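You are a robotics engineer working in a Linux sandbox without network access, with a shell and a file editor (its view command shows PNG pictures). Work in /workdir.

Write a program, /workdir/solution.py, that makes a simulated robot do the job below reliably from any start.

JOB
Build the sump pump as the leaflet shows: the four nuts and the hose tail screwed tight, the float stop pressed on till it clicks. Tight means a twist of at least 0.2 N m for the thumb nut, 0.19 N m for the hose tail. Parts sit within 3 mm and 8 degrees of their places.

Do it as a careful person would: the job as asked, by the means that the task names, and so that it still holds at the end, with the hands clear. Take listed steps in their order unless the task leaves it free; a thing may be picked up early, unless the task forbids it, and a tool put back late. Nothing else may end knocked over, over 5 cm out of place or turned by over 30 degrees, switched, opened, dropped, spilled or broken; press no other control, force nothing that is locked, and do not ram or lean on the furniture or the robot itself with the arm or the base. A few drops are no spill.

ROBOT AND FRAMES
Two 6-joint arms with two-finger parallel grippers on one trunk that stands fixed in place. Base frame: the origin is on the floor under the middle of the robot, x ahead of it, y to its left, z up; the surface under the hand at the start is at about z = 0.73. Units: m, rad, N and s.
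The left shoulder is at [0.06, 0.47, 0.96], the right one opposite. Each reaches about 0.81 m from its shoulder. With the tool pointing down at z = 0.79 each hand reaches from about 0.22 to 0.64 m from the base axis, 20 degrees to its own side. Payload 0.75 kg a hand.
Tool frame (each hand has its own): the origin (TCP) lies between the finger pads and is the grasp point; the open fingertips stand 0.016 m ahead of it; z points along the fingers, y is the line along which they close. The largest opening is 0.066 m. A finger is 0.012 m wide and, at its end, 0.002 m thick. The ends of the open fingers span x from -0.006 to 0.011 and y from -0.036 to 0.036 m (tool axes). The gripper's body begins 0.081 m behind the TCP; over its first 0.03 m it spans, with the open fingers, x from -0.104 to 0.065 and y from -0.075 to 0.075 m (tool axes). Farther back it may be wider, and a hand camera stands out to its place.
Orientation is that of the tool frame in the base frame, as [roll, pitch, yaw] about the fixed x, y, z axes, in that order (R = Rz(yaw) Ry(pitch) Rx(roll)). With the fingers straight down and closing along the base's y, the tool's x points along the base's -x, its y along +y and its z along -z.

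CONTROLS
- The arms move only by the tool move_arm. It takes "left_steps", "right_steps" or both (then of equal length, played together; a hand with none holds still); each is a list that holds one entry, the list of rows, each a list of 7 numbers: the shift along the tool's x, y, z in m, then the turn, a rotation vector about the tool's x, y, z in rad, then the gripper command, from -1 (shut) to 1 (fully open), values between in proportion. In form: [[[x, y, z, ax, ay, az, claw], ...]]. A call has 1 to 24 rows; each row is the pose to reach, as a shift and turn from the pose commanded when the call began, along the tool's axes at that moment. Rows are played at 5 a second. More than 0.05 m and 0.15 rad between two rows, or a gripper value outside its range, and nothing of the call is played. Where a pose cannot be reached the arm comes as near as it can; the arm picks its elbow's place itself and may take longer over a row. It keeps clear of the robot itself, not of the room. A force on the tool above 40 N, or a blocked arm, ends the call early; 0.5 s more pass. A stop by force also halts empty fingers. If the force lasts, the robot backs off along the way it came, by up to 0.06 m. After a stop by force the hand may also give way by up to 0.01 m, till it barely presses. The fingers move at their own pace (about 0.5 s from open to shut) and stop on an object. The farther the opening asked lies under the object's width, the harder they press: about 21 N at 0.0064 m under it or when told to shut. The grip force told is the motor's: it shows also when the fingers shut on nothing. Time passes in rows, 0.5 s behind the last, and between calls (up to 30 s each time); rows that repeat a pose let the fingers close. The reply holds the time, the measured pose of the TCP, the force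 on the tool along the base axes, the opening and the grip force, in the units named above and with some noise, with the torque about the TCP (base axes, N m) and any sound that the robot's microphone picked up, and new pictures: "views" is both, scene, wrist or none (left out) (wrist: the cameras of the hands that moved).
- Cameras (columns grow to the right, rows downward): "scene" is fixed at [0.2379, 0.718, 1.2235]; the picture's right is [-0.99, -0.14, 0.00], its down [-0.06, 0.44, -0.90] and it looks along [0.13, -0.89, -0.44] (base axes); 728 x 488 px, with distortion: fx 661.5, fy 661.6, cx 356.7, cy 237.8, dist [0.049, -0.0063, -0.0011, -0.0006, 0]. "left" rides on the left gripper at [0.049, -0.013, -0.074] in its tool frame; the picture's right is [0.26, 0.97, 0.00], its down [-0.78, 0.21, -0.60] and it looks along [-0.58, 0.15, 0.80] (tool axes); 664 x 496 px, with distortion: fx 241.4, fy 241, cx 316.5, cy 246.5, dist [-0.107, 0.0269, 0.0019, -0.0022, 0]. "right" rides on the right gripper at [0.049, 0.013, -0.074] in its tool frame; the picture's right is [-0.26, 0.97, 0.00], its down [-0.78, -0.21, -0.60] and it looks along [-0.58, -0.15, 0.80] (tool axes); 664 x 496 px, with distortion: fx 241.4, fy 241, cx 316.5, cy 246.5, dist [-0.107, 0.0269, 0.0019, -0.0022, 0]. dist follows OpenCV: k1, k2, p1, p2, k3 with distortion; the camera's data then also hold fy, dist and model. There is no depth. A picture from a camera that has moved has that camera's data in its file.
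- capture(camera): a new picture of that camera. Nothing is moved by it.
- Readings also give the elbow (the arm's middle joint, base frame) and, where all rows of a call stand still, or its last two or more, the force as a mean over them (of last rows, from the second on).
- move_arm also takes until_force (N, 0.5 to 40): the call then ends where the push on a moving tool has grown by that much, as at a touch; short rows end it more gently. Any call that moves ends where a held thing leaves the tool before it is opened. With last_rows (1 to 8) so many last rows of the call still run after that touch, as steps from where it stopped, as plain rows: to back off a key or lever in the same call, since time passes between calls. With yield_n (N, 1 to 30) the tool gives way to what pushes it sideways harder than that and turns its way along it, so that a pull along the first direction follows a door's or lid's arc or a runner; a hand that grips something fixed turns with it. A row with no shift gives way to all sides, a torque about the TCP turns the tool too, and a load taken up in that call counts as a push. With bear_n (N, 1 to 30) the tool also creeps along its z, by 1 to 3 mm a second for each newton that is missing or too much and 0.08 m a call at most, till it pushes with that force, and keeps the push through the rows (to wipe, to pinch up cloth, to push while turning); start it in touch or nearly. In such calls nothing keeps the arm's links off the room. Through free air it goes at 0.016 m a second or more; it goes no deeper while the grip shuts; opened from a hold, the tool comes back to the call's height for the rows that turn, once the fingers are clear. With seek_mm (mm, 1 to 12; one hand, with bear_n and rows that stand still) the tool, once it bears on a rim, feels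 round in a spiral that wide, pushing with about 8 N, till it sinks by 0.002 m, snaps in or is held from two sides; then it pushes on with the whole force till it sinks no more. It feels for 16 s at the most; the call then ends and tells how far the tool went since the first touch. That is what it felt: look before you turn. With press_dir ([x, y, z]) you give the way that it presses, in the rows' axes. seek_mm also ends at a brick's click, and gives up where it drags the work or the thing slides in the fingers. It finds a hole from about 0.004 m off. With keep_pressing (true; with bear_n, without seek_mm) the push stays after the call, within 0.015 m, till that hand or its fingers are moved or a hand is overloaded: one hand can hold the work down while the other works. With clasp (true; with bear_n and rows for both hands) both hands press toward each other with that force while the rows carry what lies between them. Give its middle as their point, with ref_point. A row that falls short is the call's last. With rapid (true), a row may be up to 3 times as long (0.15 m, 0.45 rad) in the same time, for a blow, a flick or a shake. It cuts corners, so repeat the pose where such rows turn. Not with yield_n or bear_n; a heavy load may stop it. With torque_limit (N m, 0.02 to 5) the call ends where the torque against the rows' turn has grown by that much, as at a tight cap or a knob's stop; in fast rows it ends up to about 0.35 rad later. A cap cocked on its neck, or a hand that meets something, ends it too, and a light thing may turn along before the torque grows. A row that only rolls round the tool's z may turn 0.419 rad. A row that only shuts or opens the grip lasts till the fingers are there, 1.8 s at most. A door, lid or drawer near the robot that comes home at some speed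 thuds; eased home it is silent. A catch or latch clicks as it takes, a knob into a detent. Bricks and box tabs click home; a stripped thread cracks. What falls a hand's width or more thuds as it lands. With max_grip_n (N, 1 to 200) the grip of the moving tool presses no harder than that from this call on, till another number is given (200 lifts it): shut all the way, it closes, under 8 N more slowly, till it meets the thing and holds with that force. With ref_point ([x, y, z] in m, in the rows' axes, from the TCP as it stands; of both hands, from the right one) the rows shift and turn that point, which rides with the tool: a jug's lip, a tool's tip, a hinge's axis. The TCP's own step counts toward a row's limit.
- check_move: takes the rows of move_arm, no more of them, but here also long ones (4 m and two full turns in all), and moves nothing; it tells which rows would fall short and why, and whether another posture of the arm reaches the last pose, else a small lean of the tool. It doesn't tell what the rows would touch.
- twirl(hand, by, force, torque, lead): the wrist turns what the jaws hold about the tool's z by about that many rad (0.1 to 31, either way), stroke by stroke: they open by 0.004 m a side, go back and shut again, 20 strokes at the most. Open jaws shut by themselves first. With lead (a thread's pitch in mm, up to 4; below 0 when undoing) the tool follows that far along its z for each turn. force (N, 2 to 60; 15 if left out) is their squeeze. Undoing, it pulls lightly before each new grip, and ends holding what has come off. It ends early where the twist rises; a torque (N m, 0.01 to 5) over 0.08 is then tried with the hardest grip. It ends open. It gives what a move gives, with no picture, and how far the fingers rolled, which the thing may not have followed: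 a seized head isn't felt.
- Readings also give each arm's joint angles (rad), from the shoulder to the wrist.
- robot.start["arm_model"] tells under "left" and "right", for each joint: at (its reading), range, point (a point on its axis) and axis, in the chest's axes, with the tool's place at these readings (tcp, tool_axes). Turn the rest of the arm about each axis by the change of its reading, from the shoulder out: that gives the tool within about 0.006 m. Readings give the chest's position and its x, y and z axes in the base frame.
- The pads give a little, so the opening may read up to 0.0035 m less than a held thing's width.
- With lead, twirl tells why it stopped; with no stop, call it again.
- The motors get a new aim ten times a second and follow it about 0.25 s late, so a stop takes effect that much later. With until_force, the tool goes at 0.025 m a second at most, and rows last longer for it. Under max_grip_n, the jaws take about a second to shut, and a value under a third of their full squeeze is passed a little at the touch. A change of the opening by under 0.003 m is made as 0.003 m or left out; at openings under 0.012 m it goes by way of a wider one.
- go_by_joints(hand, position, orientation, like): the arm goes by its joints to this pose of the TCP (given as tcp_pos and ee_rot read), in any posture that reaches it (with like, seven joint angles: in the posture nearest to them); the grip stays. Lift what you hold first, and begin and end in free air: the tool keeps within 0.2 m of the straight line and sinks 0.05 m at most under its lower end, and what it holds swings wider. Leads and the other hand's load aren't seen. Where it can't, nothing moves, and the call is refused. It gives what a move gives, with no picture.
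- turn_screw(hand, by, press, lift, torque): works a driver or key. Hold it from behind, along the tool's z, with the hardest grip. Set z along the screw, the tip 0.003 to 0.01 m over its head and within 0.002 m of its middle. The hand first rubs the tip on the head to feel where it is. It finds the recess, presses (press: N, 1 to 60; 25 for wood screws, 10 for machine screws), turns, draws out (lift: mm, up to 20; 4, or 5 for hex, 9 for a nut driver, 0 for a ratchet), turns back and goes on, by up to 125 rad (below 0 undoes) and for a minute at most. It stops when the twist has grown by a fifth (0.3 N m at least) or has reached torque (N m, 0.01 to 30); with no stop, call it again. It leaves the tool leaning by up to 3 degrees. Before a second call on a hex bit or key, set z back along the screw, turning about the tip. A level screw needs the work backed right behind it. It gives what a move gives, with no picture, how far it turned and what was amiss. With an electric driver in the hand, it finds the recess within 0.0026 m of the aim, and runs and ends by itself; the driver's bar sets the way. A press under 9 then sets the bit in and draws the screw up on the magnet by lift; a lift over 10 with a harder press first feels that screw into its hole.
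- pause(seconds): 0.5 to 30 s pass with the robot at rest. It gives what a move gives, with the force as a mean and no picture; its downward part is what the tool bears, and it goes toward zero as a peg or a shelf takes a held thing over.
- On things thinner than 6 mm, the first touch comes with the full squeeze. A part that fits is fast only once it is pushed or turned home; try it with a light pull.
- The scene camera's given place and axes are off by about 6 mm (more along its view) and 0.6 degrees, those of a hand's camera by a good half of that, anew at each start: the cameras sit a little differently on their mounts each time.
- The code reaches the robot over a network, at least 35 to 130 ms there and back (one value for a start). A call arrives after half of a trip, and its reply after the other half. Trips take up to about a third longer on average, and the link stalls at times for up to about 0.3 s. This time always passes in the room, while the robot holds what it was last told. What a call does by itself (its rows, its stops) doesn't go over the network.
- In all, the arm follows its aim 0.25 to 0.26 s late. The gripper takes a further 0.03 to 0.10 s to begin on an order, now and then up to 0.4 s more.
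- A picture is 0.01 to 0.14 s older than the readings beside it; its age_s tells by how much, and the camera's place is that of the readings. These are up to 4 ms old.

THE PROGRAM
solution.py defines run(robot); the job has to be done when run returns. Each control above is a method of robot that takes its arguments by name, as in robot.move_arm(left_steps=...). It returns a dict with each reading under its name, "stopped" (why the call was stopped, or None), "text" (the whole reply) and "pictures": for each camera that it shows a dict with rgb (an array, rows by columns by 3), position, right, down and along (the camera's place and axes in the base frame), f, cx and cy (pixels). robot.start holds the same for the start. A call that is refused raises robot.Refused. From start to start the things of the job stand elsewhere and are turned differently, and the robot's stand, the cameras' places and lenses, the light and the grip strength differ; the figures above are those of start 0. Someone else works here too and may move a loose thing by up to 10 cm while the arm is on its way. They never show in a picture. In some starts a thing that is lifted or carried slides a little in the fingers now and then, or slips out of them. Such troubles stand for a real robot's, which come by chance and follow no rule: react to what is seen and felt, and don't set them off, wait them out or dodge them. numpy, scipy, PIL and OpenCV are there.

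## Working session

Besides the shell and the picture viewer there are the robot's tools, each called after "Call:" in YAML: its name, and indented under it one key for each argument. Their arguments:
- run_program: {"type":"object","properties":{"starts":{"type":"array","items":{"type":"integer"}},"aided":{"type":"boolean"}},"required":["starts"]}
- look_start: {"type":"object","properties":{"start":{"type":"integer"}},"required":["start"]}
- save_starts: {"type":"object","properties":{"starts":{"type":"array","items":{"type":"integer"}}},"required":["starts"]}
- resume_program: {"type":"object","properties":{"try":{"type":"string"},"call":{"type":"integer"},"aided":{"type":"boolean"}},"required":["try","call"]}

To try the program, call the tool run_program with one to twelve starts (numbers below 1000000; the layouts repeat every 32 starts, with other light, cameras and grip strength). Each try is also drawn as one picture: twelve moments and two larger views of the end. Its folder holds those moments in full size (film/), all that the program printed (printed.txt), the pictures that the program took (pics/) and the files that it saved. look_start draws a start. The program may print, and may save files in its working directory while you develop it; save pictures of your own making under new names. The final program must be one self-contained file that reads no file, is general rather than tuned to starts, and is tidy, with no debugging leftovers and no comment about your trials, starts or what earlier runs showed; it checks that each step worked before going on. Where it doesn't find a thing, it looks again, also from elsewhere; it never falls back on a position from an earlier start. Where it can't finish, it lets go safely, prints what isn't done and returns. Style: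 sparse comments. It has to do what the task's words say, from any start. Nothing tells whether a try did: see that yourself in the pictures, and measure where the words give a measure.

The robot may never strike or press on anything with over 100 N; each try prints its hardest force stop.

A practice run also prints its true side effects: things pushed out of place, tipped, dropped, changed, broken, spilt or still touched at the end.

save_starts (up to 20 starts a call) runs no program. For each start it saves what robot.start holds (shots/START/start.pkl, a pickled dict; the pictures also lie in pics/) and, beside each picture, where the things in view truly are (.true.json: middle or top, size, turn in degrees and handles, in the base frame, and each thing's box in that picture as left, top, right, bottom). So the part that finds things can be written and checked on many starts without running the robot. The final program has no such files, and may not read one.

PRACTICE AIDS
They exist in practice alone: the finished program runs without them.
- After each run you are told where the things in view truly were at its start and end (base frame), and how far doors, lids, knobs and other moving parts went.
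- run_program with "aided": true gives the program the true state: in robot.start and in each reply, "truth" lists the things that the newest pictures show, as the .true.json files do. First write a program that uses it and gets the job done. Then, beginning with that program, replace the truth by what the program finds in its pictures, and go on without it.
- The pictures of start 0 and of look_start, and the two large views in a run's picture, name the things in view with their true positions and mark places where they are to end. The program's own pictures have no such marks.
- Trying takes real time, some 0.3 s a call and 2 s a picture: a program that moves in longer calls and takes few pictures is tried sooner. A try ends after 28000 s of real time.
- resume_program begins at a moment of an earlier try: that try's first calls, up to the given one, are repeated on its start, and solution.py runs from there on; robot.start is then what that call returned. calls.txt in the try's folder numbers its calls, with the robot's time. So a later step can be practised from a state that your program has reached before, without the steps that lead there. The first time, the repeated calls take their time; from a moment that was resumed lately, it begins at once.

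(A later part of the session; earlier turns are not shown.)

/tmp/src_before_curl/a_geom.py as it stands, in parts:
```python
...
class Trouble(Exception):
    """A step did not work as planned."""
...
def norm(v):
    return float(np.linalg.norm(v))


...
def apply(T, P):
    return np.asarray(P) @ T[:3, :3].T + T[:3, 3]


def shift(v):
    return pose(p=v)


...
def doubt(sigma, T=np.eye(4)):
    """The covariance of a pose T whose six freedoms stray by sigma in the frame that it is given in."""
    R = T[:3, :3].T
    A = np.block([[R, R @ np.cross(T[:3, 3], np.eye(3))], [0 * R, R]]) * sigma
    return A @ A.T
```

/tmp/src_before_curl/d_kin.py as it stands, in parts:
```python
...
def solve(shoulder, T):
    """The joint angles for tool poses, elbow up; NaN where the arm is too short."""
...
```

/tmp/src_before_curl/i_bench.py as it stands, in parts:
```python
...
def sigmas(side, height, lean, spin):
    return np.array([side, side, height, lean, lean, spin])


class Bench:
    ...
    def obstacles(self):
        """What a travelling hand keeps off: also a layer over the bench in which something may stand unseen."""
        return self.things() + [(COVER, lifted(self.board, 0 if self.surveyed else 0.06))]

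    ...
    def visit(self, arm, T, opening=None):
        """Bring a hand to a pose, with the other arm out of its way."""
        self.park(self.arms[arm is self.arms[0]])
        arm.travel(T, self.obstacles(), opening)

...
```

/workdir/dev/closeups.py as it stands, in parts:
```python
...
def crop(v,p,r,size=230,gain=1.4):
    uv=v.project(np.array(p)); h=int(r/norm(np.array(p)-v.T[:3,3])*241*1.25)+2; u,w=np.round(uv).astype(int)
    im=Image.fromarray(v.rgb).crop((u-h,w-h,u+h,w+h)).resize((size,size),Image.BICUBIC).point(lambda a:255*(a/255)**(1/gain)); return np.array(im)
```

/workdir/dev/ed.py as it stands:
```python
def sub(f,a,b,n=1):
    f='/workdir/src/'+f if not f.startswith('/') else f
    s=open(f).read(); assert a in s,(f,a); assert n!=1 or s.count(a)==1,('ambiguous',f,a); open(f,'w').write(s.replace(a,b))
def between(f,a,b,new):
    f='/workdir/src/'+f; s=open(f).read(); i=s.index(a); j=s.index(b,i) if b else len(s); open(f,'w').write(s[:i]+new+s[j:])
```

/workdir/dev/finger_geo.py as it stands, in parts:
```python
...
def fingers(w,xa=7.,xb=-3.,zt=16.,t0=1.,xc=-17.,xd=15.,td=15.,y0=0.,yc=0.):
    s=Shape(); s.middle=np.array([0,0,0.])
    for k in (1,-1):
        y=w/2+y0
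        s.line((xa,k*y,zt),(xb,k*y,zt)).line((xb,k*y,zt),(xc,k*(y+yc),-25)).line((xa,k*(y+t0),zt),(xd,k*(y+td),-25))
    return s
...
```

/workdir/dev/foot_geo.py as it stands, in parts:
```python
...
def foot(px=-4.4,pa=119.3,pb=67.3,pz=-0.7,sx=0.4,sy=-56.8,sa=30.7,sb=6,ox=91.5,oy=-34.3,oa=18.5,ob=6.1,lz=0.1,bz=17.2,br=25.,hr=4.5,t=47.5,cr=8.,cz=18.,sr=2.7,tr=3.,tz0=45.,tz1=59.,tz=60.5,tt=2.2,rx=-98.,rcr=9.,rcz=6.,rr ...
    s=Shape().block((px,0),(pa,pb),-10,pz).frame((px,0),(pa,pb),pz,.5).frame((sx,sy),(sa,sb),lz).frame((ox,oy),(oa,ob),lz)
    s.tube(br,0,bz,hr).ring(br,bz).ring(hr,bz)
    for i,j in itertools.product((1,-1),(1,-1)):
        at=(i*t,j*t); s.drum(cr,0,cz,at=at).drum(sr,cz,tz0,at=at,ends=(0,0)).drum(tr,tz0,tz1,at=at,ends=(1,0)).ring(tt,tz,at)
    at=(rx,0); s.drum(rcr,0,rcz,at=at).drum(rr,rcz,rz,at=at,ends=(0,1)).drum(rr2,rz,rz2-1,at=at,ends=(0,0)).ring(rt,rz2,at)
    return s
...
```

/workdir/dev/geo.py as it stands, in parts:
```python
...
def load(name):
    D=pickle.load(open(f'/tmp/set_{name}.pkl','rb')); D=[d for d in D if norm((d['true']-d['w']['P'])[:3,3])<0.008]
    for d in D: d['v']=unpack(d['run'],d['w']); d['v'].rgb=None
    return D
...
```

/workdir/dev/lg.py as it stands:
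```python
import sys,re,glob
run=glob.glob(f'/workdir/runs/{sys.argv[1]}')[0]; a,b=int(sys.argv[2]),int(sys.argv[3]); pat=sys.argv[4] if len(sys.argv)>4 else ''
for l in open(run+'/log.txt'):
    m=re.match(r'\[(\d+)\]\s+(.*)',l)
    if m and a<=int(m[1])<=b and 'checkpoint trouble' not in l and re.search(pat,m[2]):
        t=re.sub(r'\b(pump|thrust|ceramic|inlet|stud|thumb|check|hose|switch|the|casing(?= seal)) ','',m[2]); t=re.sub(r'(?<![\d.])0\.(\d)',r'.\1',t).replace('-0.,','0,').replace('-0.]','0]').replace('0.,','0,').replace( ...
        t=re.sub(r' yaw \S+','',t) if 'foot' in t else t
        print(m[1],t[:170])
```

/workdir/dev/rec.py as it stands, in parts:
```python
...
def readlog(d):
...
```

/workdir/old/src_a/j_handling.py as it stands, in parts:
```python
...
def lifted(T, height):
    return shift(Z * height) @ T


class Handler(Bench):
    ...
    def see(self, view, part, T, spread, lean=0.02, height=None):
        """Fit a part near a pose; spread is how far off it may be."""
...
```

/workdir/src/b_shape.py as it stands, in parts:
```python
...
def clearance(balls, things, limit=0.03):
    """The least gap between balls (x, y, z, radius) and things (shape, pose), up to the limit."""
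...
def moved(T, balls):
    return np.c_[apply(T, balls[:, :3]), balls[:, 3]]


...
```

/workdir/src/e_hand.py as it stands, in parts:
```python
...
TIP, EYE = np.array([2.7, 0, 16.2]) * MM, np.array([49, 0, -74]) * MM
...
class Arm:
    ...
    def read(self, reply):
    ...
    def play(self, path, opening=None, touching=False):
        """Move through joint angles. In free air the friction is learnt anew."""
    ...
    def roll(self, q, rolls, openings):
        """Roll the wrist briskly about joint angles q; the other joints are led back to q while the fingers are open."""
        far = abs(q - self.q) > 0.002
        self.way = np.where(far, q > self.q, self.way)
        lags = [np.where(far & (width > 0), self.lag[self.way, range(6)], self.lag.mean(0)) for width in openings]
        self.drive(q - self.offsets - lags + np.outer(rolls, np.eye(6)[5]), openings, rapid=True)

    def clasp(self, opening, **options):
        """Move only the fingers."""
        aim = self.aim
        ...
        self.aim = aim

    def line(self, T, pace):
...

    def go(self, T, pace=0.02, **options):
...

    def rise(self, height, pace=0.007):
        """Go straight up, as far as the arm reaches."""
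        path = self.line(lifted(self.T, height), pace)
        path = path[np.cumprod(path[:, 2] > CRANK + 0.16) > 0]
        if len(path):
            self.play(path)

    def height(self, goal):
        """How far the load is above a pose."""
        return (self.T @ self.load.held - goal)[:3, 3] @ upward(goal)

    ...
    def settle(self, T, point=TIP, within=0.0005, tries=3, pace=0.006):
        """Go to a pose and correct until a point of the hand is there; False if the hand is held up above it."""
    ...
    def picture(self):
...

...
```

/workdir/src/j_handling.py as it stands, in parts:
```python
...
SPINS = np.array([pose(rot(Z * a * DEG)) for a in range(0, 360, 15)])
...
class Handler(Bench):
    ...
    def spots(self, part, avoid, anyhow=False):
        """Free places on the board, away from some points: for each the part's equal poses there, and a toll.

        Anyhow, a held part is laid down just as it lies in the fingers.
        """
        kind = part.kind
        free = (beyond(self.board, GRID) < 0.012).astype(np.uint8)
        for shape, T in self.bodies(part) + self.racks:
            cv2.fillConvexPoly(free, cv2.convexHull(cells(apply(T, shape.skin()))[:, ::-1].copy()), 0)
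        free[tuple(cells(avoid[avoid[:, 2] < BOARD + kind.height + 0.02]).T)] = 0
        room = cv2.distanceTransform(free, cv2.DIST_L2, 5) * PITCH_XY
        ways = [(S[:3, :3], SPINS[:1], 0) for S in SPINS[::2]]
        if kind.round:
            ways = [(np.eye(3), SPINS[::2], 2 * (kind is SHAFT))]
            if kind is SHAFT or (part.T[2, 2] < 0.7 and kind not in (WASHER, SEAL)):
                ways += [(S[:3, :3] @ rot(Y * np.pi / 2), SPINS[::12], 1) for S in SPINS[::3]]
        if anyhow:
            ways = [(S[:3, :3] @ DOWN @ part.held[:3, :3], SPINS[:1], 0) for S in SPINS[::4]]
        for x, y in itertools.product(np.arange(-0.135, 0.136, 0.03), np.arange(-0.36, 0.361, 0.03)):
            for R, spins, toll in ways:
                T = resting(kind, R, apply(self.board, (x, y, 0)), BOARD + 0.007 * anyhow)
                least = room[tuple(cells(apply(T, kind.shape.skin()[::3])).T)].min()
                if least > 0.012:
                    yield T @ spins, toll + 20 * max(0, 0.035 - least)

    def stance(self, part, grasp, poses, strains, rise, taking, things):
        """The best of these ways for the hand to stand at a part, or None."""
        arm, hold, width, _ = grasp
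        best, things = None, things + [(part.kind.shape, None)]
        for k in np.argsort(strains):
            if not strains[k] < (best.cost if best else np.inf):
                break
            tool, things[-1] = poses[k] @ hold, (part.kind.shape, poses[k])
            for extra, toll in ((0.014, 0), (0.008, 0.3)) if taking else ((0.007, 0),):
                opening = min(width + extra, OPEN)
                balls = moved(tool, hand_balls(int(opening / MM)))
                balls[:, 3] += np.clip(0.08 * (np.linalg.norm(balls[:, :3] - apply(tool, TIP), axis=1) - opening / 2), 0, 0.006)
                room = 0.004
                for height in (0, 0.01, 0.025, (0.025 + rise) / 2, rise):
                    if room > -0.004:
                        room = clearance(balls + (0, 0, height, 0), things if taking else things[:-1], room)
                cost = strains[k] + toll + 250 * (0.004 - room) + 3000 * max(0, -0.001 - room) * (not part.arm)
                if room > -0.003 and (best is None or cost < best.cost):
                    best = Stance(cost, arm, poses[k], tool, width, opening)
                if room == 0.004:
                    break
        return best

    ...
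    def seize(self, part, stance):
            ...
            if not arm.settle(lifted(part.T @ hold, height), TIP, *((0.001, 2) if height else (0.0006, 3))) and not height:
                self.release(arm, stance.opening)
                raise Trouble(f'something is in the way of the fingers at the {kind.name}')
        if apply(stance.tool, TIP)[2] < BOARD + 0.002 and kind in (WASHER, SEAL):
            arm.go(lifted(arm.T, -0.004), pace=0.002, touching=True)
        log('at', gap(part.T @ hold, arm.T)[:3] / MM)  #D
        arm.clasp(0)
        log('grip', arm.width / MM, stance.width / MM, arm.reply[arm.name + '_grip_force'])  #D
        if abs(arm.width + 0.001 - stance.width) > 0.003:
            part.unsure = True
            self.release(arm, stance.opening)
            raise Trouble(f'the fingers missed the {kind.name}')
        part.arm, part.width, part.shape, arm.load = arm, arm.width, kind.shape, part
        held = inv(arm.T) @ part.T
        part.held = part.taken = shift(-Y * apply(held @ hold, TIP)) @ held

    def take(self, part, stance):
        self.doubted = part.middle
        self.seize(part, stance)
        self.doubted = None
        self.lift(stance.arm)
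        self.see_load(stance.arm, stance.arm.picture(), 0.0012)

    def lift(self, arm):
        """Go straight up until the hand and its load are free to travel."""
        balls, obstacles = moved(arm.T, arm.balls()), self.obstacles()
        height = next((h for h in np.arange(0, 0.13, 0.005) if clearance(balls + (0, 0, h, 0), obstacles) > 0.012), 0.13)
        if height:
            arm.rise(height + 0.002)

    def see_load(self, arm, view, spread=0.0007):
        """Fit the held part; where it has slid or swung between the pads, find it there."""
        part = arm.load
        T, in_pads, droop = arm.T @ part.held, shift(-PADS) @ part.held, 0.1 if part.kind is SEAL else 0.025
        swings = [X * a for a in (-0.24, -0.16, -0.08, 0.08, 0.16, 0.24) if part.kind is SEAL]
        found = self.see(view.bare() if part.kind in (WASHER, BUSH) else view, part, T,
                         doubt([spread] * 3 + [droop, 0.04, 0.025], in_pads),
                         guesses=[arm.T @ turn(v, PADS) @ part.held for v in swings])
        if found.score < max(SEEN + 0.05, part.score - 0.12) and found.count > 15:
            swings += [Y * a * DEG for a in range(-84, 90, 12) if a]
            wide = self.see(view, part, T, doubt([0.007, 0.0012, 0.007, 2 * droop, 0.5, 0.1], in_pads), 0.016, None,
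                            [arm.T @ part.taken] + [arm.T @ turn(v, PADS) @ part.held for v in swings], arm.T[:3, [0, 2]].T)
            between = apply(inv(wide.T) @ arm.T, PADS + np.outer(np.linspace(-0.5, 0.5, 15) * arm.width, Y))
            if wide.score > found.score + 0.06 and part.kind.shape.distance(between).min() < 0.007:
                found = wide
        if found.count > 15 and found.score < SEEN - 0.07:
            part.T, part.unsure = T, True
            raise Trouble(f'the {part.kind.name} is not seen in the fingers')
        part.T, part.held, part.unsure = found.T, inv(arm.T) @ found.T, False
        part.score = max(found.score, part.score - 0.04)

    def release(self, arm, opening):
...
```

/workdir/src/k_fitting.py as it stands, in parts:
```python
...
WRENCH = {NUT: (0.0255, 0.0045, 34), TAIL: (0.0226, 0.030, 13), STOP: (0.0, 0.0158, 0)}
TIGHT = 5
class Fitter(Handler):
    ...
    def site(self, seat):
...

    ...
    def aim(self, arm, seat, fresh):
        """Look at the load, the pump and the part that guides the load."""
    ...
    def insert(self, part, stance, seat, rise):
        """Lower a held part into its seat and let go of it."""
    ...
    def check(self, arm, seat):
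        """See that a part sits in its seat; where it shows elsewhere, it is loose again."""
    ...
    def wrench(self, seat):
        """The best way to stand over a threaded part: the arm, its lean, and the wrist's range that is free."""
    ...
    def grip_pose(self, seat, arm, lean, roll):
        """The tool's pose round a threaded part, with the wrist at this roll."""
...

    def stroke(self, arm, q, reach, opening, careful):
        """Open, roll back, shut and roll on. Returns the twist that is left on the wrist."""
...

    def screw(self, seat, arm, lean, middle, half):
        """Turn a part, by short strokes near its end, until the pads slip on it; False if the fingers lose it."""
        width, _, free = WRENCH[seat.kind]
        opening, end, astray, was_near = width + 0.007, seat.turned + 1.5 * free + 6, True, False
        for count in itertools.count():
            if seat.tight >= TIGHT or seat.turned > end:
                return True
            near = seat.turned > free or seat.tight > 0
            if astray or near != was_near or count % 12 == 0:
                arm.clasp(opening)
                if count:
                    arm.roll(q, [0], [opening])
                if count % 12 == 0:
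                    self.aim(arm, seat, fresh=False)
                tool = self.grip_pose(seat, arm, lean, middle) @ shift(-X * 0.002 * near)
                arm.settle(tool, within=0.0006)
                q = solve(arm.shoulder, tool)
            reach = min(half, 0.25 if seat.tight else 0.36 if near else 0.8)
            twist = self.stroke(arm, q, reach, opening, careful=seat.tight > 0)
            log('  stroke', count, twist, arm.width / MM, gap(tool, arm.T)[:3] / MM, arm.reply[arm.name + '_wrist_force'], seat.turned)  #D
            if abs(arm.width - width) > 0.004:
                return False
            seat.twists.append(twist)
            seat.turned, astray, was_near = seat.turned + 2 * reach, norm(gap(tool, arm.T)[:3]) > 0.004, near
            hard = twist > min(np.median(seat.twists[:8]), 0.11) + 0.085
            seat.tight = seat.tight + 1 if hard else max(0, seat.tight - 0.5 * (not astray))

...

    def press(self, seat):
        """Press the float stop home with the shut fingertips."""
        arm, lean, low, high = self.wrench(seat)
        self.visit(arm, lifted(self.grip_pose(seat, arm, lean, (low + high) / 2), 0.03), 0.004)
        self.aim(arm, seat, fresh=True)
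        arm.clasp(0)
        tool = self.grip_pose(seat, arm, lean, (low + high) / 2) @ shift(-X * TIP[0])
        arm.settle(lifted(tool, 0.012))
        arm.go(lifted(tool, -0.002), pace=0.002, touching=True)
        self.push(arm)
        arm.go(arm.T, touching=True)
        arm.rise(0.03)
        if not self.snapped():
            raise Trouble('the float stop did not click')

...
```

View /workdir/runs/046_start152/film.png

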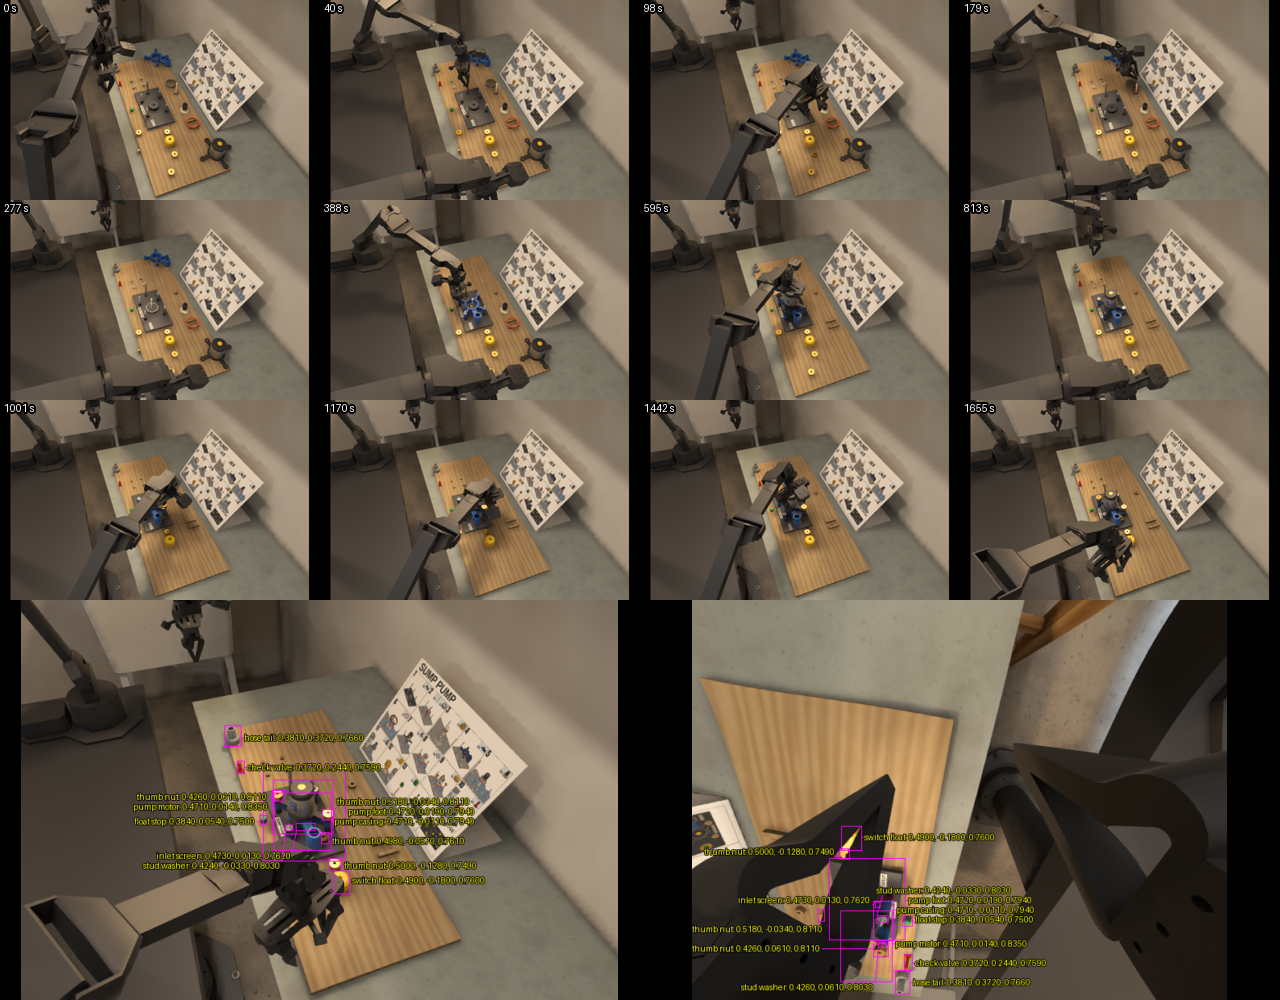

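```bash
cd /workdir; export OMP_NUM_THREADS=1 OPENBLAS_NUM_THREADS=1; cat src/g_find.py; for s in 129:444 140:523 177:554 151:478; do python3 dev/lg.py 046_start${s%:*} ${s#*:} 900 'found|TROUBLE' | head -5 | cut -c1-130; echo; done
```

```text
# ---------------------------------------------------------------- finding parts

SURE = 0.6
SLAB = Shape().block((0, 0), BOARD_HALF / MM - 3, -12, -1)
PITCH_XY = 0.002
GRID = np.stack(np.meshgrid(np.arange(0.12, 0.8, PITCH_XY), np.arange(-0.8, 0.56, PITCH_XY), [BOARD + 0.005],
                            indexing='ij'), -1)[:, :, 0]


def cells(P):
    """Where points lie in the grid."""
    return np.clip((P[:, :2] - GRID[0, 0, :2]) / PITCH_XY + 0.5, 0, np.subtract(GRID.shape[:2], 1)).astype(np.int32)


def worth(view, P):
    """How well a picture shows points: best from near and from straight above."""
    away = view.T[:3, 3] - P
    return view.sees(P) * unit(away)[:, 2] ** 3 / (away ** 2).sum(1)


class Map:
    """What several pictures show of the bench, seen from above: for each colour its share and its edges."""

    def __init__(self, views):
        P = GRID.reshape(-1, 3)
        self.layers, total = np.zeros((8, len(P), 4), np.float32), np.full(len(P), 1e-3, np.float32)
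        for view in views:
            k = np.flatnonzero(np.linalg.norm(P - view.T[:3, 3], axis=1) < 2 * (view.T[2, 3] - BOARD))
            uv, w = view.project(P[k]), worth(view, P[k]) ** 2
            x, y = ((view.project(P[k] + a * 1e-4) - uv) @ [1, 1j] for a in (X, Y))
            edge, paint = view.pick(view.field, uv), view.pick(view.paint, uv)
            normal = np.sqrt(edge).conj()
            turned = abs(edge) * np.exp(2j * np.arctan2((normal * y).real, (normal * x).real))
            total[k] += w
            for bit, layer in enumerate(self.layers):
                m = (paint >> bit) % 2 > 0
                layer[k[m]] += np.c_[w, w * abs(edge), w * turned.real, w * turned.imag][m]
        self.layers = (self.layers / total[:, None]).reshape(8, *GRID.shape[:2], 4)
        self.seen = total.reshape(GRID.shape[:2]) > 0.05

    def layer(self, paint):
        return sum(layer for bit, layer in enumerate(self.layers) if paint >> bit & 1)

    def board(self):
        """The pose of the wooden board."""
        wood = self.layer(WOOD)[..., 0] * self.seen - 0.5 * self.seen
        u, v = np.meshgrid(np.arange(-120, 121), np.arange(-230, 231), indexing='ij')
        options = []
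        for yaw in np.arange(-10, 10.1, 0.7) * DEG:
            out = np.maximum(abs(u * np.cos(yaw) + v * np.sin(yaw)) - BOARD_HALF[0] / PITCH_XY,
                             abs(v * np.cos(yaw) - u * np.sin(yaw)) - BOARD_HALF[1] / PITCH_XY) - 0.5
            kernel = np.clip(-out, -1, 1) * (abs(out) < 12)
            match = cv2.filter2D(wood, -1, kernel.astype(np.float32), borderType=cv2.BORDER_CONSTANT)
            x, y, _ = GRID.reshape(-1, 3)[match.argmax()]
            options.append((match.max(), pose(rot(Z * yaw), (x, y, BOARD))))
        return max(options, key=lambda o: o[0])[1]

    def spots(self, kind, allowed):
        """Where edges that border on a part's colour run every way, the likeliest place first."""
        r = int(min(kind.radius + 0.003, 0.04) / PITCH_XY)
        disc = cv2.getStructuringElement(cv2.MORPH_ELLIPSE, (2 * r + 1, 2 * r + 1)) / np.float32(np.pi * r * r)
        layer = cv2.GaussianBlur(self.layer(kind.paint) * allowed[..., None], (0, 0), 1 + r / 6)
        share, amount, c, s = cv2.split(cv2.filter2D(layer, -1, disc))
        cue = (amount - np.hypot(c, s)) * (1 if kind.round else share) * allowed
        peaks = (cue == ndimage.maximum_filter(cue, r + 3)) & (cue > max(0.002, 0.1 * cue.max()))
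        return GRID[peaks][np.argsort(-cue[peaks])]


def sweep(views, kind, shape, T, reach, others, plane=(X, Y)):
    """Slide a part along a plane to where it matches edges and colours best: its score, and its pose in each view.

    The first view leads; the others may disagree with it by some millimetres.
    """
    n = int(min(reach / 0.0016, 13))
    u = np.linspace(-reach, reach, 2 * n + 1)
    moves = np.stack(np.meshgrid(u, u), -1).reshape(-1, 2) @ plane
    middle, skin = apply(T, kind.shape.middle), kind.shape.skin()
    skin = apply(T, skin[::len(skin) // 24 + 1])
    scores = []
    for view in views:
        line = Outline(view, shape, T, others, np.clip(kind.radius / 0.005, 4, 12))
        field = view.pick(view.field, line.uv[:, None] + moves @ T[:3, :3] @ line.slope.transpose(0, 2, 1))
        edges = (line.weight * (line.normal @ [1, -1j]) ** 2 @ field).real
        slide = view.project(middle + moves) - view.project(middle)
        colours = view.pick(view.paint, view.project(skin[view.sees(skin, others)])[:, None] + slide) & kind.paint > 0
        scores.append(edges * (0.3 + colours.sum(0) / (len(colours) + 1)) - 0.15 * line.weight.sum())
    size = 2 * int(0.006 * n / reach) + 1
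    total = scores[0] + sum(ndimage.maximum_filter(s.reshape(len(u), -1), size).ravel() for s in scores[1:])
    near = abs(moves - moves[total.argmax()]).max(1) < 0.0061
    return total.max(), [shift(moves[np.where(near, s, -np.inf).argmax()]) @ T for s in scores]


def attitudes(kind, tipped):
    """The ways a part may be turned as it rests."""
    if not kind.round:
        return [rot(Z * a * DEG) for a in range(0, 90 if kind is MOTOR else 360, 6)]
    if not tipped:
        return [np.eye(3)]
    leans = (18, 8), (35, 12), (55, 12), (kind.lying / DEG, 24), (180, 1 - kind.two_way)
    return [rot(rot(Z * 2 * np.pi * k / n) @ X * tilt * DEG) for tilt, n in leans for k in range(n)]


def colour_share(view, kind, T, others):
    skin = apply(T, kind.shape.skin())
    match = view.pick(view.paint, view.project(skin[view.sees(skin, others)])) & kind.paint > 0
    return match.sum() / (len(match) + 1)


def resting(kind, R, point, floor):
    centre = kind.shape.middle if kind.round else 0 * Z
    return pose(R, [*(point - R @ centre)[:2], floor - (kind.shape.skin() @ R[2]).min()])


def landing(kind, T, bodies):
    """The pose in which a part comes to rest when it is let down onto bodies, at the lowest this one."""
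    balls, height = skin_balls(kind.shape, T), 0.15
    while height > 0 and (room := clearance(balls + (0, 0, height, 0), bodies, 0.05)) > 0.0007:
        height -= room
    return lifted(T, max(height, 0))


def on_foot(point, bodies):
    return any(shape is FOOT.shape and shape.distance(apply(inv(T), [[*point[:2], PLATE - 0.006]]))[0] < 0
               for shape, T in bodies)


def occluders(views, kind, point, bodies):
    """The bodies that may hide something of a part near a point."""
    def between(eye, shape, T):
        lo, hi = shape.bounds()
        c = apply(T, (lo + hi) / 2)
        u = np.clip((c - eye) @ (point - eye) / norm(point - eye) ** 2, 0, 1)
        return norm(eye + u * (point - eye) - c) < norm(hi - lo) / 2 + 1.2 * kind.radius + kind.height / 2
    return [body for body in bodies if any(between(v.T[:3, 3], *body) for v in views)]


def beyond(board, P):
    """How far points lie outside the board's outline."""
    return (abs(apply(inv(board), P)[..., :2]) - BOARD_HALF).max(-1)


def best_views(views, point, radius, number):
    around = point + 0.7 * radius * np.vstack([X, -X, Y, -Y])
    worths = np.array([worth(v, around).mean() for v in views])
    return [views[k] for k in np.argsort(-worths)[:number] if worths[k] > 0.12 * worths.max()]


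class Match:
    """A part's pose as found: score is the mean support of its edges, gain how much of the pictures it explains."""

    def __init__(self, kind, T, score, gain, racked):
        self.T, self.score, self.gain, self.racked = T, score, gain, racked
        self.middle = apply(T, kind.shape.middle)


def rests(kind, point, board, bodies, tipped):
    """The poses in which a part may rest near a point: on the board, on the table, across the edge or on the pump."""
    out, ways = beyond(board, point), attitudes(kind, tipped)
    if on_foot(point, bodies):
        poses = [resting(kind, R, point, PLATE) for R in ways]
        for d in 0.008 * np.array([0 * X] if len(ways) > 1 else [0 * X, X, Y, -X, -Y]):
            above = [shift(-d) @ landing(kind, shift(d) @ T, bodies) for T in poses[:len(ways)]]
            poses += [T for T in above if all(abs(T - S).max() > 0.003 for S in poses)]
        return poses
    if abs(out) > 0.6 * kind.radius + 0.01:
        return [resting(kind, R, point, TABLE if out > 0 else BOARD) for R in ways]
    outward = unit([beyond(board, point + 0.01 * a) - out for a in (X, Y, Z)])
    leaning = ways if kind.round else [rot(np.cross(Z, outward) * 9 * DEG) @ R for R in ways]
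    return ([resting(kind, R, point, TABLE) for R in leaning]
            + [resting(kind, R, point, BOARD) for R in ways if not 0.1 < R[2, 2] < 0.999])


def match(views, kind, point, board, bodies, reach, tipped=False, racked=False, guesses=()):
    """The pose near a point that explains the pictures best, or None."""
    views, out = best_views(views, point, kind.radius, 3), beyond(board, point)
    others = occluders(views, kind, point, bodies)
    alike = [apply(T, shape.middle) for shape, T in others if shape is kind.shape or shape.paint & kind.paint & (RED | YELLOW)]
    starts = ([resting(kind, np.eye(3), point, BOARD + kind.rack[0])] if racked
              else rests(kind, point, board, others, tipped))
    shape, screens = kind.racked if racked else kind.shape, others + [(SLAB, board)] * int(out > 0)
    options = sorted((sweep(views, kind, shape, T, reach, screens) for T in [*starts, *guesses] if views),
                     key=lambda o: -o[0])
    shaky = tipped or (not kind.round and (abs(out) < kind.radius or on_foot(point, others)))
    best, lean = None, 0.1 if shaky else 0.015
    for _, poses in [o for o in options[:4] if o[0] > max(0.7 * options[0][0], 0)]:
        sigma = [0.002] * 3 + [lean, lean, 0.01 if kind.round else 0.1]
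        spreads = (2.5, 1.5, 1) if kind.round else (6, 4, 2.5, 1.5, 1)
        fits = [fit(views[:1], shape, poses[0], sigma, spreads, None, screens)]
        T = fits[0].T
        fits += [fit([v], shape, P @ inv(poses[0]) @ T, [0.002] * 3 + [0.02] * 3, spreads[-4:], None, screens)
                 for v, P in zip(views[1:], poses[1:])]
        count = sum(f.count + 1 for f in fits)
        score = sum(f.count * f.score * min(1, 0.4 + colour_share(v, kind, f.T, screens))
                    for f, v in zip(fits, views)) / count
        skin = apply(T, kind.shape.skin())
        afloat = skin[:, 2].min() > BOARD - 0.005 and beyond(board, skin.mean(0)) > 0.007
        sunk = ((beyond(board, skin) < -0.005) & (skin[:, 2] < BOARD - 0.007)).any()
        gain = count * (score - 0.3 - tipped * (0.02 if T[2, 2] > -0.5 else 0.06) - 0.1 * (afloat or sunk))
        new = Match(kind, T, score, gain, racked)
        if score > 0.3 and (best is None or gain > best.gain) and all(norm((new.middle - p)[:2]) > 0.012 for p in alike):
            best = new if clearance(skin_balls(kind.shape, T), others) > -0.006 else best
    return best


def find(views, chart, board, kind, number, bodies, racked, strayed=False):
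    """Matches for parts of a kind that are not among the bodies, the best first; it stops at so many sure ones."""
    local = apply(inv(board), GRID)
    allowed = (beyond(board, GRID) < (0.15 if strayed else 0.065)) & (local[..., 0] > -BOARD_HALF[0] - 0.062)
    allowed &= (local[..., 0] < BOARD_HALF[0] + 0.008) | (abs(local[..., 1]) > 0.25)
    tiled = chart.seen & (beyond(board, GRID) < 0.02)
    for shape, T in bodies:
        lo, hi = shape.bounds()
        near = np.linalg.norm(GRID - apply(T, (lo + hi) / 2), axis=-1) < norm(hi - lo) / 2 + 0.01
        for height in (0.014,) if strayed else (0, 0.008):
            allowed[near] &= shape.distance(apply(inv(T), GRID[near] + Z * height)) > 0.005
    found, reach = [], max(0.008 + 0.25 * kind.radius + 0.15 * kind.height, 0.02 * (kind in (SHAFT, SCREEN)))

    def apart(point, matches):
        return all(norm((point - m.middle)[:2]) > max(kind.radius, 0.014) for m in matches)

    def sure():
        return [m for m in found if m.score > SURE]

    def attempt(point, tipped=False):
        new = match(views, kind, point, board, bodies, reach, tipped, racked)
        options = sorted(found + [new] * bool(new), key=lambda m: -m.gain)
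        found.clear()
        for m in options:
            if apart(m.middle, found):
                found.append(m)

    def tile(point):
        near = best_views(views, point, kind.radius, 2)
        others, shape = occluders(near, kind, point, bodies), kind.racked if racked else kind.shape
        starts = ([resting(kind, np.eye(3), point, BOARD + kind.rack[0])] if racked
                  else rests(kind, point, board, others, False))
        return max((sweep(near, kind, shape, T, 0.019, others) for T in starts if near), key=lambda s: s[0],
                   default=(0, starts))

    points = []
    for spot in chart.spots(kind, allowed)[:3 * number + 5]:
        eye = max(views, key=lambda v: worth(v, spot[None])[0]).T[:3, 3]
        height = min(kind.height * 0.7, 0.05 if kind is SHAFT else 0.01)
        points.append(spot + (eye - spot) * height / (eye[2] - spot[2]))
        if len(sure()) < number and apart(points[-1], sure()):
            attempt(points[-1])
    points = [(point, rank < 2 * number + 2) for rank, point in enumerate(points)]
    if len(sure()) < number and kind.round:
        tiles = GRID[::16, ::16][(tiled & (allowed | strayed))[::16, ::16]]
        swept = [poses[0][:3, 3] for score, poses in sorted(map(tile, tiles), key=lambda t: -t[0]) if score > 0]
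        for point in [p for p in swept if apart(p, sure())][:5]:
            if all(norm((point - p)[:2]) > 0.006 for p, _ in points):
                attempt(point)
                points.append((point, True))
    for point, likely in points if kind.round and not racked else []:
        edgy = beyond(board, point) > -0.6 * kind.radius - 0.005 and not apart(point, found[:number])
        if edgy or (likely and len(sure()) < number and apart(point, sure())):
            attempt(point, tipped=True)
    return sorted(found, key=lambda m: -m.score)


def label_proof(view, T, bodies):
    """How much a picture speaks for the motor's blue label lying where this pose has it."""
    a, z = (g.ravel() for g in np.meshgrid(np.linspace(-125, -55, 12) * DEG, np.linspace(0.024, 0.047, 6)))
    normal = np.c_[np.cos(a), np.sin(a), 0 * a]
    P = apply(T, normal * 0.0292 + np.outer(z, Z))
    facing = (unit(view.T[:3, 3] - P) * (normal @ T[:3, :3].T)).sum(1)
    blue = view.pick(view.paint, view.project(P)) & BLUE > 0
    return (view.sees(P, bodies) * np.clip(2 * facing - 0.4, 0, 1)) @ (blue - 0.25)
444 TROUBLE fingers missed washer
515 found washer .48 [356.,-138.6,759.] 38.44 True e -93.0,-55.6,-44.0 tilt 38.4/0
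559 TROUBLE washer is not where it was
628 found washer .53 [355.9,-138.2,756.4] 39.75 True e -93.1,-55.2,-46.6 tilt 39.7/0
634 TROUBLE washer is not where it was

523 TROUBLE fingers missed washer
588 found washer .52 [426.4,-105.5,759.] 40.10 True e -87.6,-42.5,-44.0 tilt 40.1/0
627 TROUBLE washer is not where it was
687 found washer .48 [426.7,-105.9,761.3] 54.96 True e -87.3,-42.9,-41.7 tilt 55.0/0
704 TROUBLE fingers missed washer

554 TROUBLE fingers missed washer
635 found washer .46 [462.3,-16.7,759.4] 36.63 True e -38.7,-63.7,9.4 tilt 36.6/59
637 TROUBLE washer is not where it was
709 found washer .47 [459.2,-31.4,759.8] 36.24 True e -41.8,-78.4,9.8 tilt 36.2/59
709 TROUBLE no way was found to move washer

535 found washer .50 [399.9,-22.,757.7] 90.19 True e -4.1,-3.0,6.7 tilt 90.2/90
545 TROUBLE something is in way of fingers at washer
613 found washer .43 [559.7,-156.3,759.] 41.65 True e 62.7,-70.3,-44.0 tilt 41.7/1
618 TROUBLE washer is not where it was
635 found washer .60 [714.9,-297.8,738.4] 62.00 True e 217.9,-211.8,-64.6 tilt 62.0/1
```

```bash
cd /workdir; export OMP_NUM_THREADS=1 OPENBLAS_NUM_THREADS=1; cat > dev/crop.py <<'E'
# crop.py RUN_startS x y z a b : crops round a true point in the pictures of calls a..b
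import sys,json,numpy as np; sys.path.insert(0,'/workdir/dev')
from rec import *
from PIL import Image,ImageDraw
def crops(run,p,a,b,half=0.035,n=6):
    L=readlog('/workdir/runs/'+run); out=[]
    for c in range(a,min(b,len(L))):
        for cam,f in L[c][2]['files'].items():
            if cam=='scene' or L[c][0]!='capture': continue
            j=json.load(open(f[:-3]+'json')); d=np.array(p)-j['position']; q=np.array([d@j['right'],d@j['down'],d@j['along']])
            if q[2]<.03: continue
            x=q[:2]/q[2]; r2=x@x
            if r2>1.2: continue
            u=x*(1-.107*r2+.0269*r2*r2)*j['f']+[j['cx'],j['cy']]; h=half/q[2]*j['f']
            if not(20<u[0]<640 and 20<u[1]<470): continue
            i=Image.open(f).crop((int(u[0]-h),int(u[1]-h),int(u[0]+h),int(u[1]+h))).resize((220,220),Image.BICUBIC); ImageDraw.Draw(i).text((2,2),f'{run[-3:]} c{c}',fill=(0,255,255)); out.append((np.linalg.norm(d),c,i))
    return [o[2] for o in sorted(sorted(out,key=lambda o:o[0])[:n],key=lambda o:o[1])]
def sheet(rows):
    m=Image.new('RGB',(220*max(map(len,rows)),220*len(rows)))
    for y,r in enumerate(rows):
        for x,i in enumerate(r): m.paste(i,(220*x,220*y))
    m.save('/tmp/m.png')
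if __name__=='__main__':
    A=sys.argv[1:]; sheet([crops(A[k],[float(v) for v in A[k+1:k+4]],int(A[k+4]),int(A[k+5])) for k in range(0,len(A),6)])
E
python3 dev/crop.py 046_start129 .402 .19 .751 444 470 046_start140 .445 .232 .751 523 560 046_start177 .501 .047 .75 554 590 046_start151 .404 -.019 .751 478 540
```

```text
(no output)
```

View /tmp/m.png

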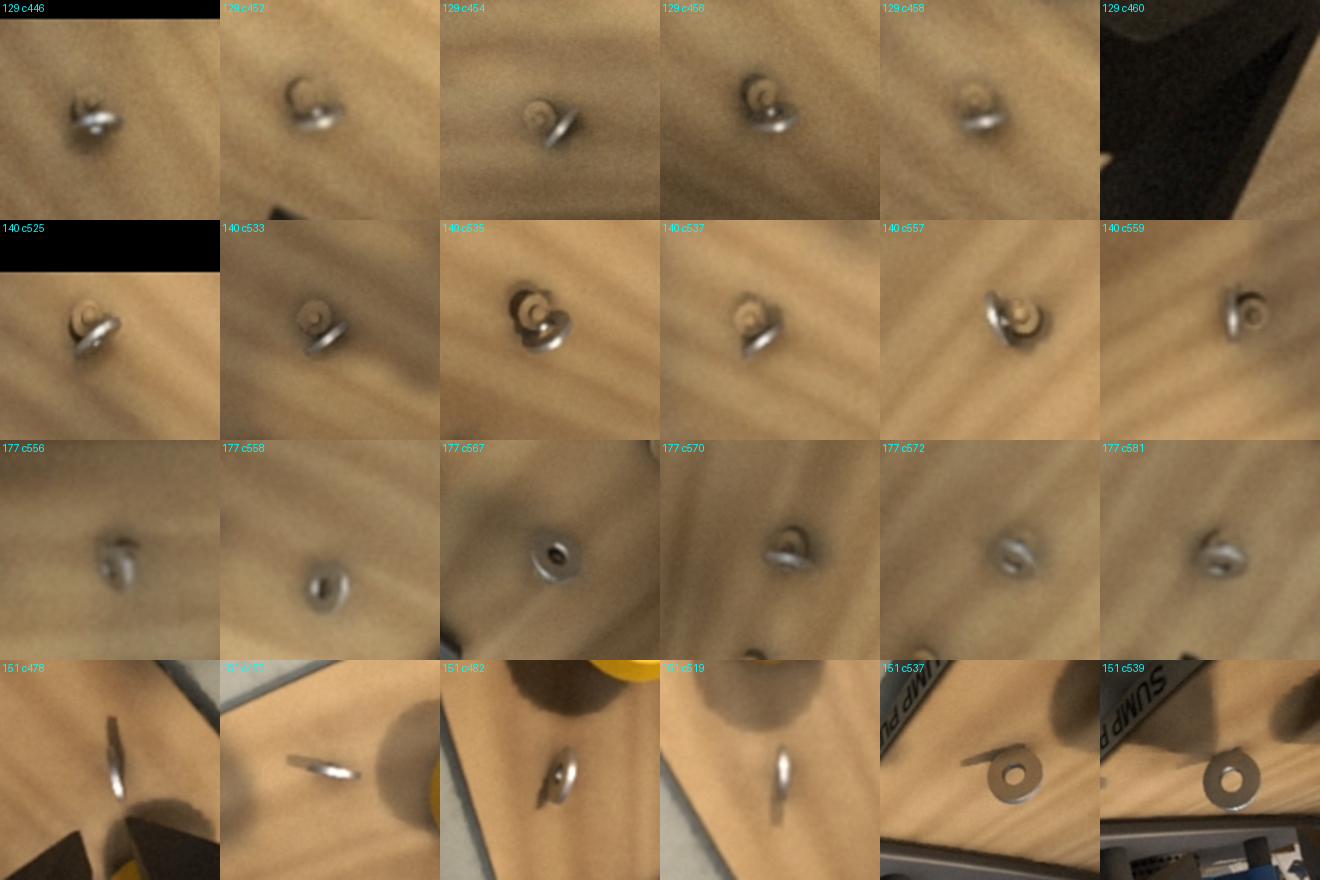

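```bash
cd /workdir; cat > /tmp/t.py <<'E'
import sys,glob,re,numpy as np
R=[]
for run in sorted(glob.glob('/workdir/runs/04[3-6]_start*')):
    try: T=open(run+'/log.txt').read().split('\n')
    except Exception: continue
    for i,l in enumerate(T):
        if 'CHECK thumb nut True' in l and i+1<len(T) and 'WRENCH' in T[i+1]:
            left=[x for x in T[i-6:i] if ' left ' in x and 'see' not in x]
            if not left: continue
            v=lambda s,k=0: np.array(eval(re.findall(r'\[[-\d.,]+\]',s.split(']',1)[1])[k]))
            st=[x for x in T[i+2:i+12] if 'stroke' in x][:3]
            lean=float(T[i+1].split()[3])
            R.append((v(left[-1])[2],v(l)[2],run[-12:],lean,[(float(x.split()[4]),*v(x).tolist()) for x in st]))
a=np.array([r[:2] for r in R]); print(len(R),np.percentile(a,[2,10,50,90,98],axis=0).T.round(1))
for r in sorted(R,key=lambda r:-r[0])[:8]: print(r)
w=np.array([[s[0] for s in r[4][:2]] for r in R if len(r[4])>1]); print(np.percentile(w,[1,5,50,95],axis=0).T)
z=np.array([[s[3] for s in r[4][:2]] for r in R if len(r[4])>1]); print(np.percentile(z,[1,5,50,95,99],axis=0).T)
for r in sorted(R,key=lambda r:min([s[0] for s in r[4]]+[99]))[:6]: print(r)
E
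python3 /tmp/t.py | sed 's/np.float64//g; s/, /,/g' | cut -c1-200
```

```text
127 [[-0.5 -0.1  0.4  1.2  1.6]
 [-0.2  0.   0.4  1.3  1.7]]
((2.0),(1.9),'046_start130',0.0,[(24.6,0.6,-0.0,1.2),(24.6,0.4,-0.0,1.2),(24.3,0.8,0.3,1.2)])
((1.7),(1.3),'046_start132',9.92,[(24.6,0.3,-2.9,-0.6),(24.6,0.2,-3.0,-0.9),(24.6,0.3,-2.8,-0.9)])
((1.7),(2.4),'046_start152',17.22,[(23.9,0.4,-0.7,-3.0),(9.5,2.8,-0.9,1.0)])
((1.6),(1.0),'044_start122',7.41,[(24.4,0.8,0.2,-0.6),(24.4,0.6,-0.2,0.1),(24.7,0.4,-0.1,-0.6)])
((1.6),(1.7),'045_start119',2.13,[(24.8,-1.2,-1.5,-1.1),(24.4,1.4,-0.2,2.2),(24.8,-0.8,-1.2,-2.4)])
((1.6),(1.7),'046_start132',5.06,[(24.4,-1.4,-2.0,1.5),(24.6,-0.1,-1.0,-0.1),(24.6,-0.2,-1.2,-1.0)])
((1.4),(0.3),'/045_start98',2.44,[(24.3,-0.2,0.3,-2.8),(24.3,-0.6,-0.4,-0.5),(24.6,-0.1,-0.1,-3.3)])
((1.4),(1.4),'046_start130',0.0,[(24.6,0.8,0.1,1.2),(24.6,-0.4,-0.3,-0.1),(24.3,-0.1,-0.3,0.2)])
[[23.208 24.23  24.6   25.   ]
 [23.126 24.23  24.6   25.   ]]
[[-3.444 -2.27  -0.1    1.77   2.674]
 [-2.548 -1.8    0.     1.77   2.422]]
((1.7),(2.4),'046_start152',17.22,[(23.9,0.4,-0.7,-3.0),(9.5,2.8,-0.9,1.0)])
((0.0),(0.2),'044_start105',0.0,[(22.8,-0.8,0.8,-0.4),(24.4,1.0,0.3,-0.5),(24.8,-1.5,-1.5,-1.4)])
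((0.1),(0.1),'044_start115',0.0,[(23.0,1.6,1.5,2.6),(24.6,0.7,0.3,-0.1),(24.6,0.1,0.1,-0.4)])
((1.2),(1.0),'044_start112',0.0,[(24.5,-0.0,-0.5,1.5),(23.1,-1.6,-0.6,2.1),(24.8,-0.6,-1.1,-0.3)])
((0.2),(0.7),'045_start108',20.58,[(24.9,0.0,0.6,-0.4),(23.2,5.5,4.1,1.8)])
((0.9),(1.2),'046_start152',14.95,[(24.5,0.1,-0.0,-0.0),(24.5,2.0,1.1,-1.8),(23.4,-0.2,-1.1,4.6)])
```

```bash
cd /workdir; python3 - <<'E'
import sys; sys.path.insert(0,'dev')
from ed import *
between('e_hand.py',"    def rise(self","    def height(self",'''    def rise(self, height, pace=0.007):
        """Go straight up, as far as the arm reaches; False if the hand is held back."""
        start, path = self.T, self.line(lifted(self.T, height), pace)
        kept = np.cumprod(path[:, 2] > CRANK + 0.16) > 0
        if kept.any():
            self.play(path[kept])
        return (self.T - start)[2, 3] > 0.5 * height * kept.mean() - 0.005

''')
between('j_handling.py',"    def take(self","    def see_load(self",'''    def take(self, part, stance):
        arm, self.doubted = stance.arm, part.middle
        self.seize(part, stance)
        start, self.doubted = arm.T, None
        if not self.lift(arm):
            arm.go(start, touching=True)
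            self.release(arm, stance.opening)
            part.unsure = True
            raise Trouble(f'the {part.kind.name} does not come free')
        self.see_load(arm, arm.picture(), 0.0012)

    def lift(self, arm):
        """Go straight up until the hand and its load are free to travel; False if they are held back."""
        balls, things = moved(arm.T, arm.balls()), self.obstacles()
        height = next((h for h in np.arange(0, 0.13, 0.005) if clearance(balls + (0, 0, h, 0), things) > 0.012), 0.13)
        return not height or arm.rise(height + 0.002)

''')
sub('j_handling.py','''        Anyhow, a held part is laid down just as it lies in the fingers.
''','''        Anyhow, a held part is laid down as it lies in the fingers; a washer aslant, so that it topples.
''')
sub('j_handling.py','''            ways = [(S[:3, :3] @ DOWN @ part.held[:3, :3], SPINS[:1], 0) for S in SPINS[::4]]
''','''            slant = rot(X * 0.4 * (kind is WASHER))
            ways = [(S[:3, :3] @ slant @ DOWN @ part.held[:3, :3], SPINS[:1], 0) for S in SPINS[::4]]
''')
sub('j_handling.py','''        if abs(arm.width + 0.001 - stance.width) > 0.003:
            part.unsure = True
''','''        flipped = kind is WASHER and 0.001 < arm.width < 0.003
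        if abs(arm.width + 0.001 - stance.width) > 0.003 and not flipped:
            part.unsure = True
''')
sub('j_handling.py','''        part.arm, part.width, part.shape, arm.load = arm, arm.width, kind.shape, part
        held = inv(arm.T) @ part.T
        part.held = part.taken = shift(-Y * apply(held @ hold, TIP)) @ held
''','''        part.arm, part.width, part.shape, arm.load = arm, stance.width, kind.shape, part
        held = inv(arm.T) @ part.T
        part.held = part.taken = shift(-Y * apply(held @ hold, TIP)) @ held
        if flipped:
            raise Trouble('the stud washer has flipped in the fingers')
''')
sub('j_handling.py',"for extra, toll in ((0.014, 0), (0.008, 0.3)) if taking else ((0.007, 0),):","for extra, toll in ((0.014, 0), (0.008, 0.3), (0.005, 1.5))[:2 + (self.failures > 1)] if taking else [(0.007, 0)]:")
sub('j_handling.py',"""                    if room > -0.004:
""","""                    if room > -squeeze:
""")
sub('j_handling.py',"if room > -0.003 and (best is None","if room > -squeeze and (best is None")
sub('j_handling.py',"""        best, things = None, things + [(part.kind.shape, None)]
""","""        best, things = None, things + [(part.kind.shape, None)]
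        squeeze = 0.003 + 0.002 * (taking and self.failures > 2)
""")
between('k_fitting.py',"    def screw(self","    def press(self",'''    def screw(self, seat, arm, lean, low, high):
        """Turn a part until the pads slip on it, gently at the start and the end; False if the fingers lose it."""
        width, _, free = WRENCH[seat.kind]
        opening, end, astray, last = width + 0.007, seat.turned + 1.5 * free + 6, True, None
        flattest = min(np.linspace(low + 0.17, high - 0.17, 15),
                       key=lambda roll: abs(self.grip_pose(seat, arm, lean, roll)[2, 1]))
        for count in itertools.count():
            if seat.tight >= TIGHT or seat.turned > end:
                return True
            starting, near = seat.turned < 3 and norm(lean) > 0.13, seat.turned > free or seat.tight > 0
            middle = flattest if starting else (low + high) / 2
            if astray or (starting, near) != last or count % 12 == 0:
                arm.clasp(opening)
                if count:
                    arm.roll(q, [0], [opening])
                if count % 12 == 0:
                    self.aim(arm, seat, fresh=False)
                tool = self.grip_pose(seat, arm, lean, middle) @ shift(-X * 0.002 * near)
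                arm.settle(tool, within=0.0006)
                q = solve(arm.shoulder, tool)
            reach = min(middle - low, high - middle, 0.25 if seat.tight or starting else 0.36 if near else 0.8)
            twist = self.stroke(arm, q, reach, opening, careful=seat.tight > 0)
            log('  stroke', count, twist, arm.width / MM, gap(tool, arm.T)[:3] / MM, arm.reply[arm.name + '_wrist_force'], seat.turned)  #D
            if abs(arm.width - width) > 0.004:
                return False
            seat.twists.append(twist)
            seat.turned, astray, last = seat.turned + 2 * reach, norm(gap(tool, arm.T)[:3]) > 0.004, (starting, near)
            hard = twist > min(np.median(seat.twists[:8]), 0.11) + 0.085
            seat.tight = seat.tight + 1 if hard else max(0, seat.tight - 0.5 * (not astray))

    def tighten(self, seat):
        part, (arm, lean, low, high) = seat.part, self.wrench(seat)
        middle, opening = (low + high) / 2, WRENCH[seat.kind][0] + 0.007
        log('WRENCH', arm.name, norm(lean) / DEG, low / DEG, high / DEG)  #D
        self.visit(arm, lifted(self.grip_pose(seat, arm, lean, middle), 0.03), opening)
        self.aim(arm, seat, fresh=True)
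        arm.settle(lifted(self.grip_pose(seat, arm, lean, middle), 0.012), within=0.001, tries=2)
        held = self.screw(seat, arm, lean, low, high)
        self.release(arm, opening)
        view = self.aim(arm, seat, fresh=False)
        home = self.site(seat) @ shift(-Z * seat.thread)
        found = max((self.see(view, part, lifted(home, h), doubt(sigmas(0.0007, 0.003, 0.02, 0.002)))
                     for h in (0, seat.thread)), key=lambda f: f.score)
        left = gap(home, found.T)[2]
        log('TIGHT', part.kind.name, seat.tight, len(seat.twists), left / MM)  #D
        if seat.tight < TIGHT and not found.good:
            self.check(arm, seat)
        if not held or (left > 0.003 if found.good else seat.tight < TIGHT):
            seat.tight = min(seat.tight, TIGHT - 2) * (left < 0.003)
            raise Trouble(f'the {part.kind.name} is not tight')
        part.T, part.place = home, inv(self.foot.T) @ home

''')
E
grep -n "\.width" src/j_handling.py src/k_fitting.py | grep -v "arm.width\|stance.width"; grep -n "part.width" src/*.py; grep -h WRENCH runs/04[4-6]_start*/log.txt | awk '{print int($4/4)*4, ($6-$5<25?"narrow":"wide")}' | sort -n | uniq -c
```

```text
src/j_handling.py:214:        part.arm, part.width, part.shape, arm.load = arm, stance.width, kind.shape, part
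src/j_handling.py:294:            if part and part.kind is WASHER and 0.001 < arm.width < 0.4 * part.width:
src/j_handling.py:296:                part.held, part.width, part.unsure = pose(rot(X * np.pi / 2), part.held[:3, 3]), arm.width, True
src/j_handling.py:297:            if part and arm.width < 0.4 * part.width:
     82 0 wide
      7 4 wide
     21 8 wide
      1 12 wide
      1 16 wide
      4 20 wide
      1 36 narrow
```

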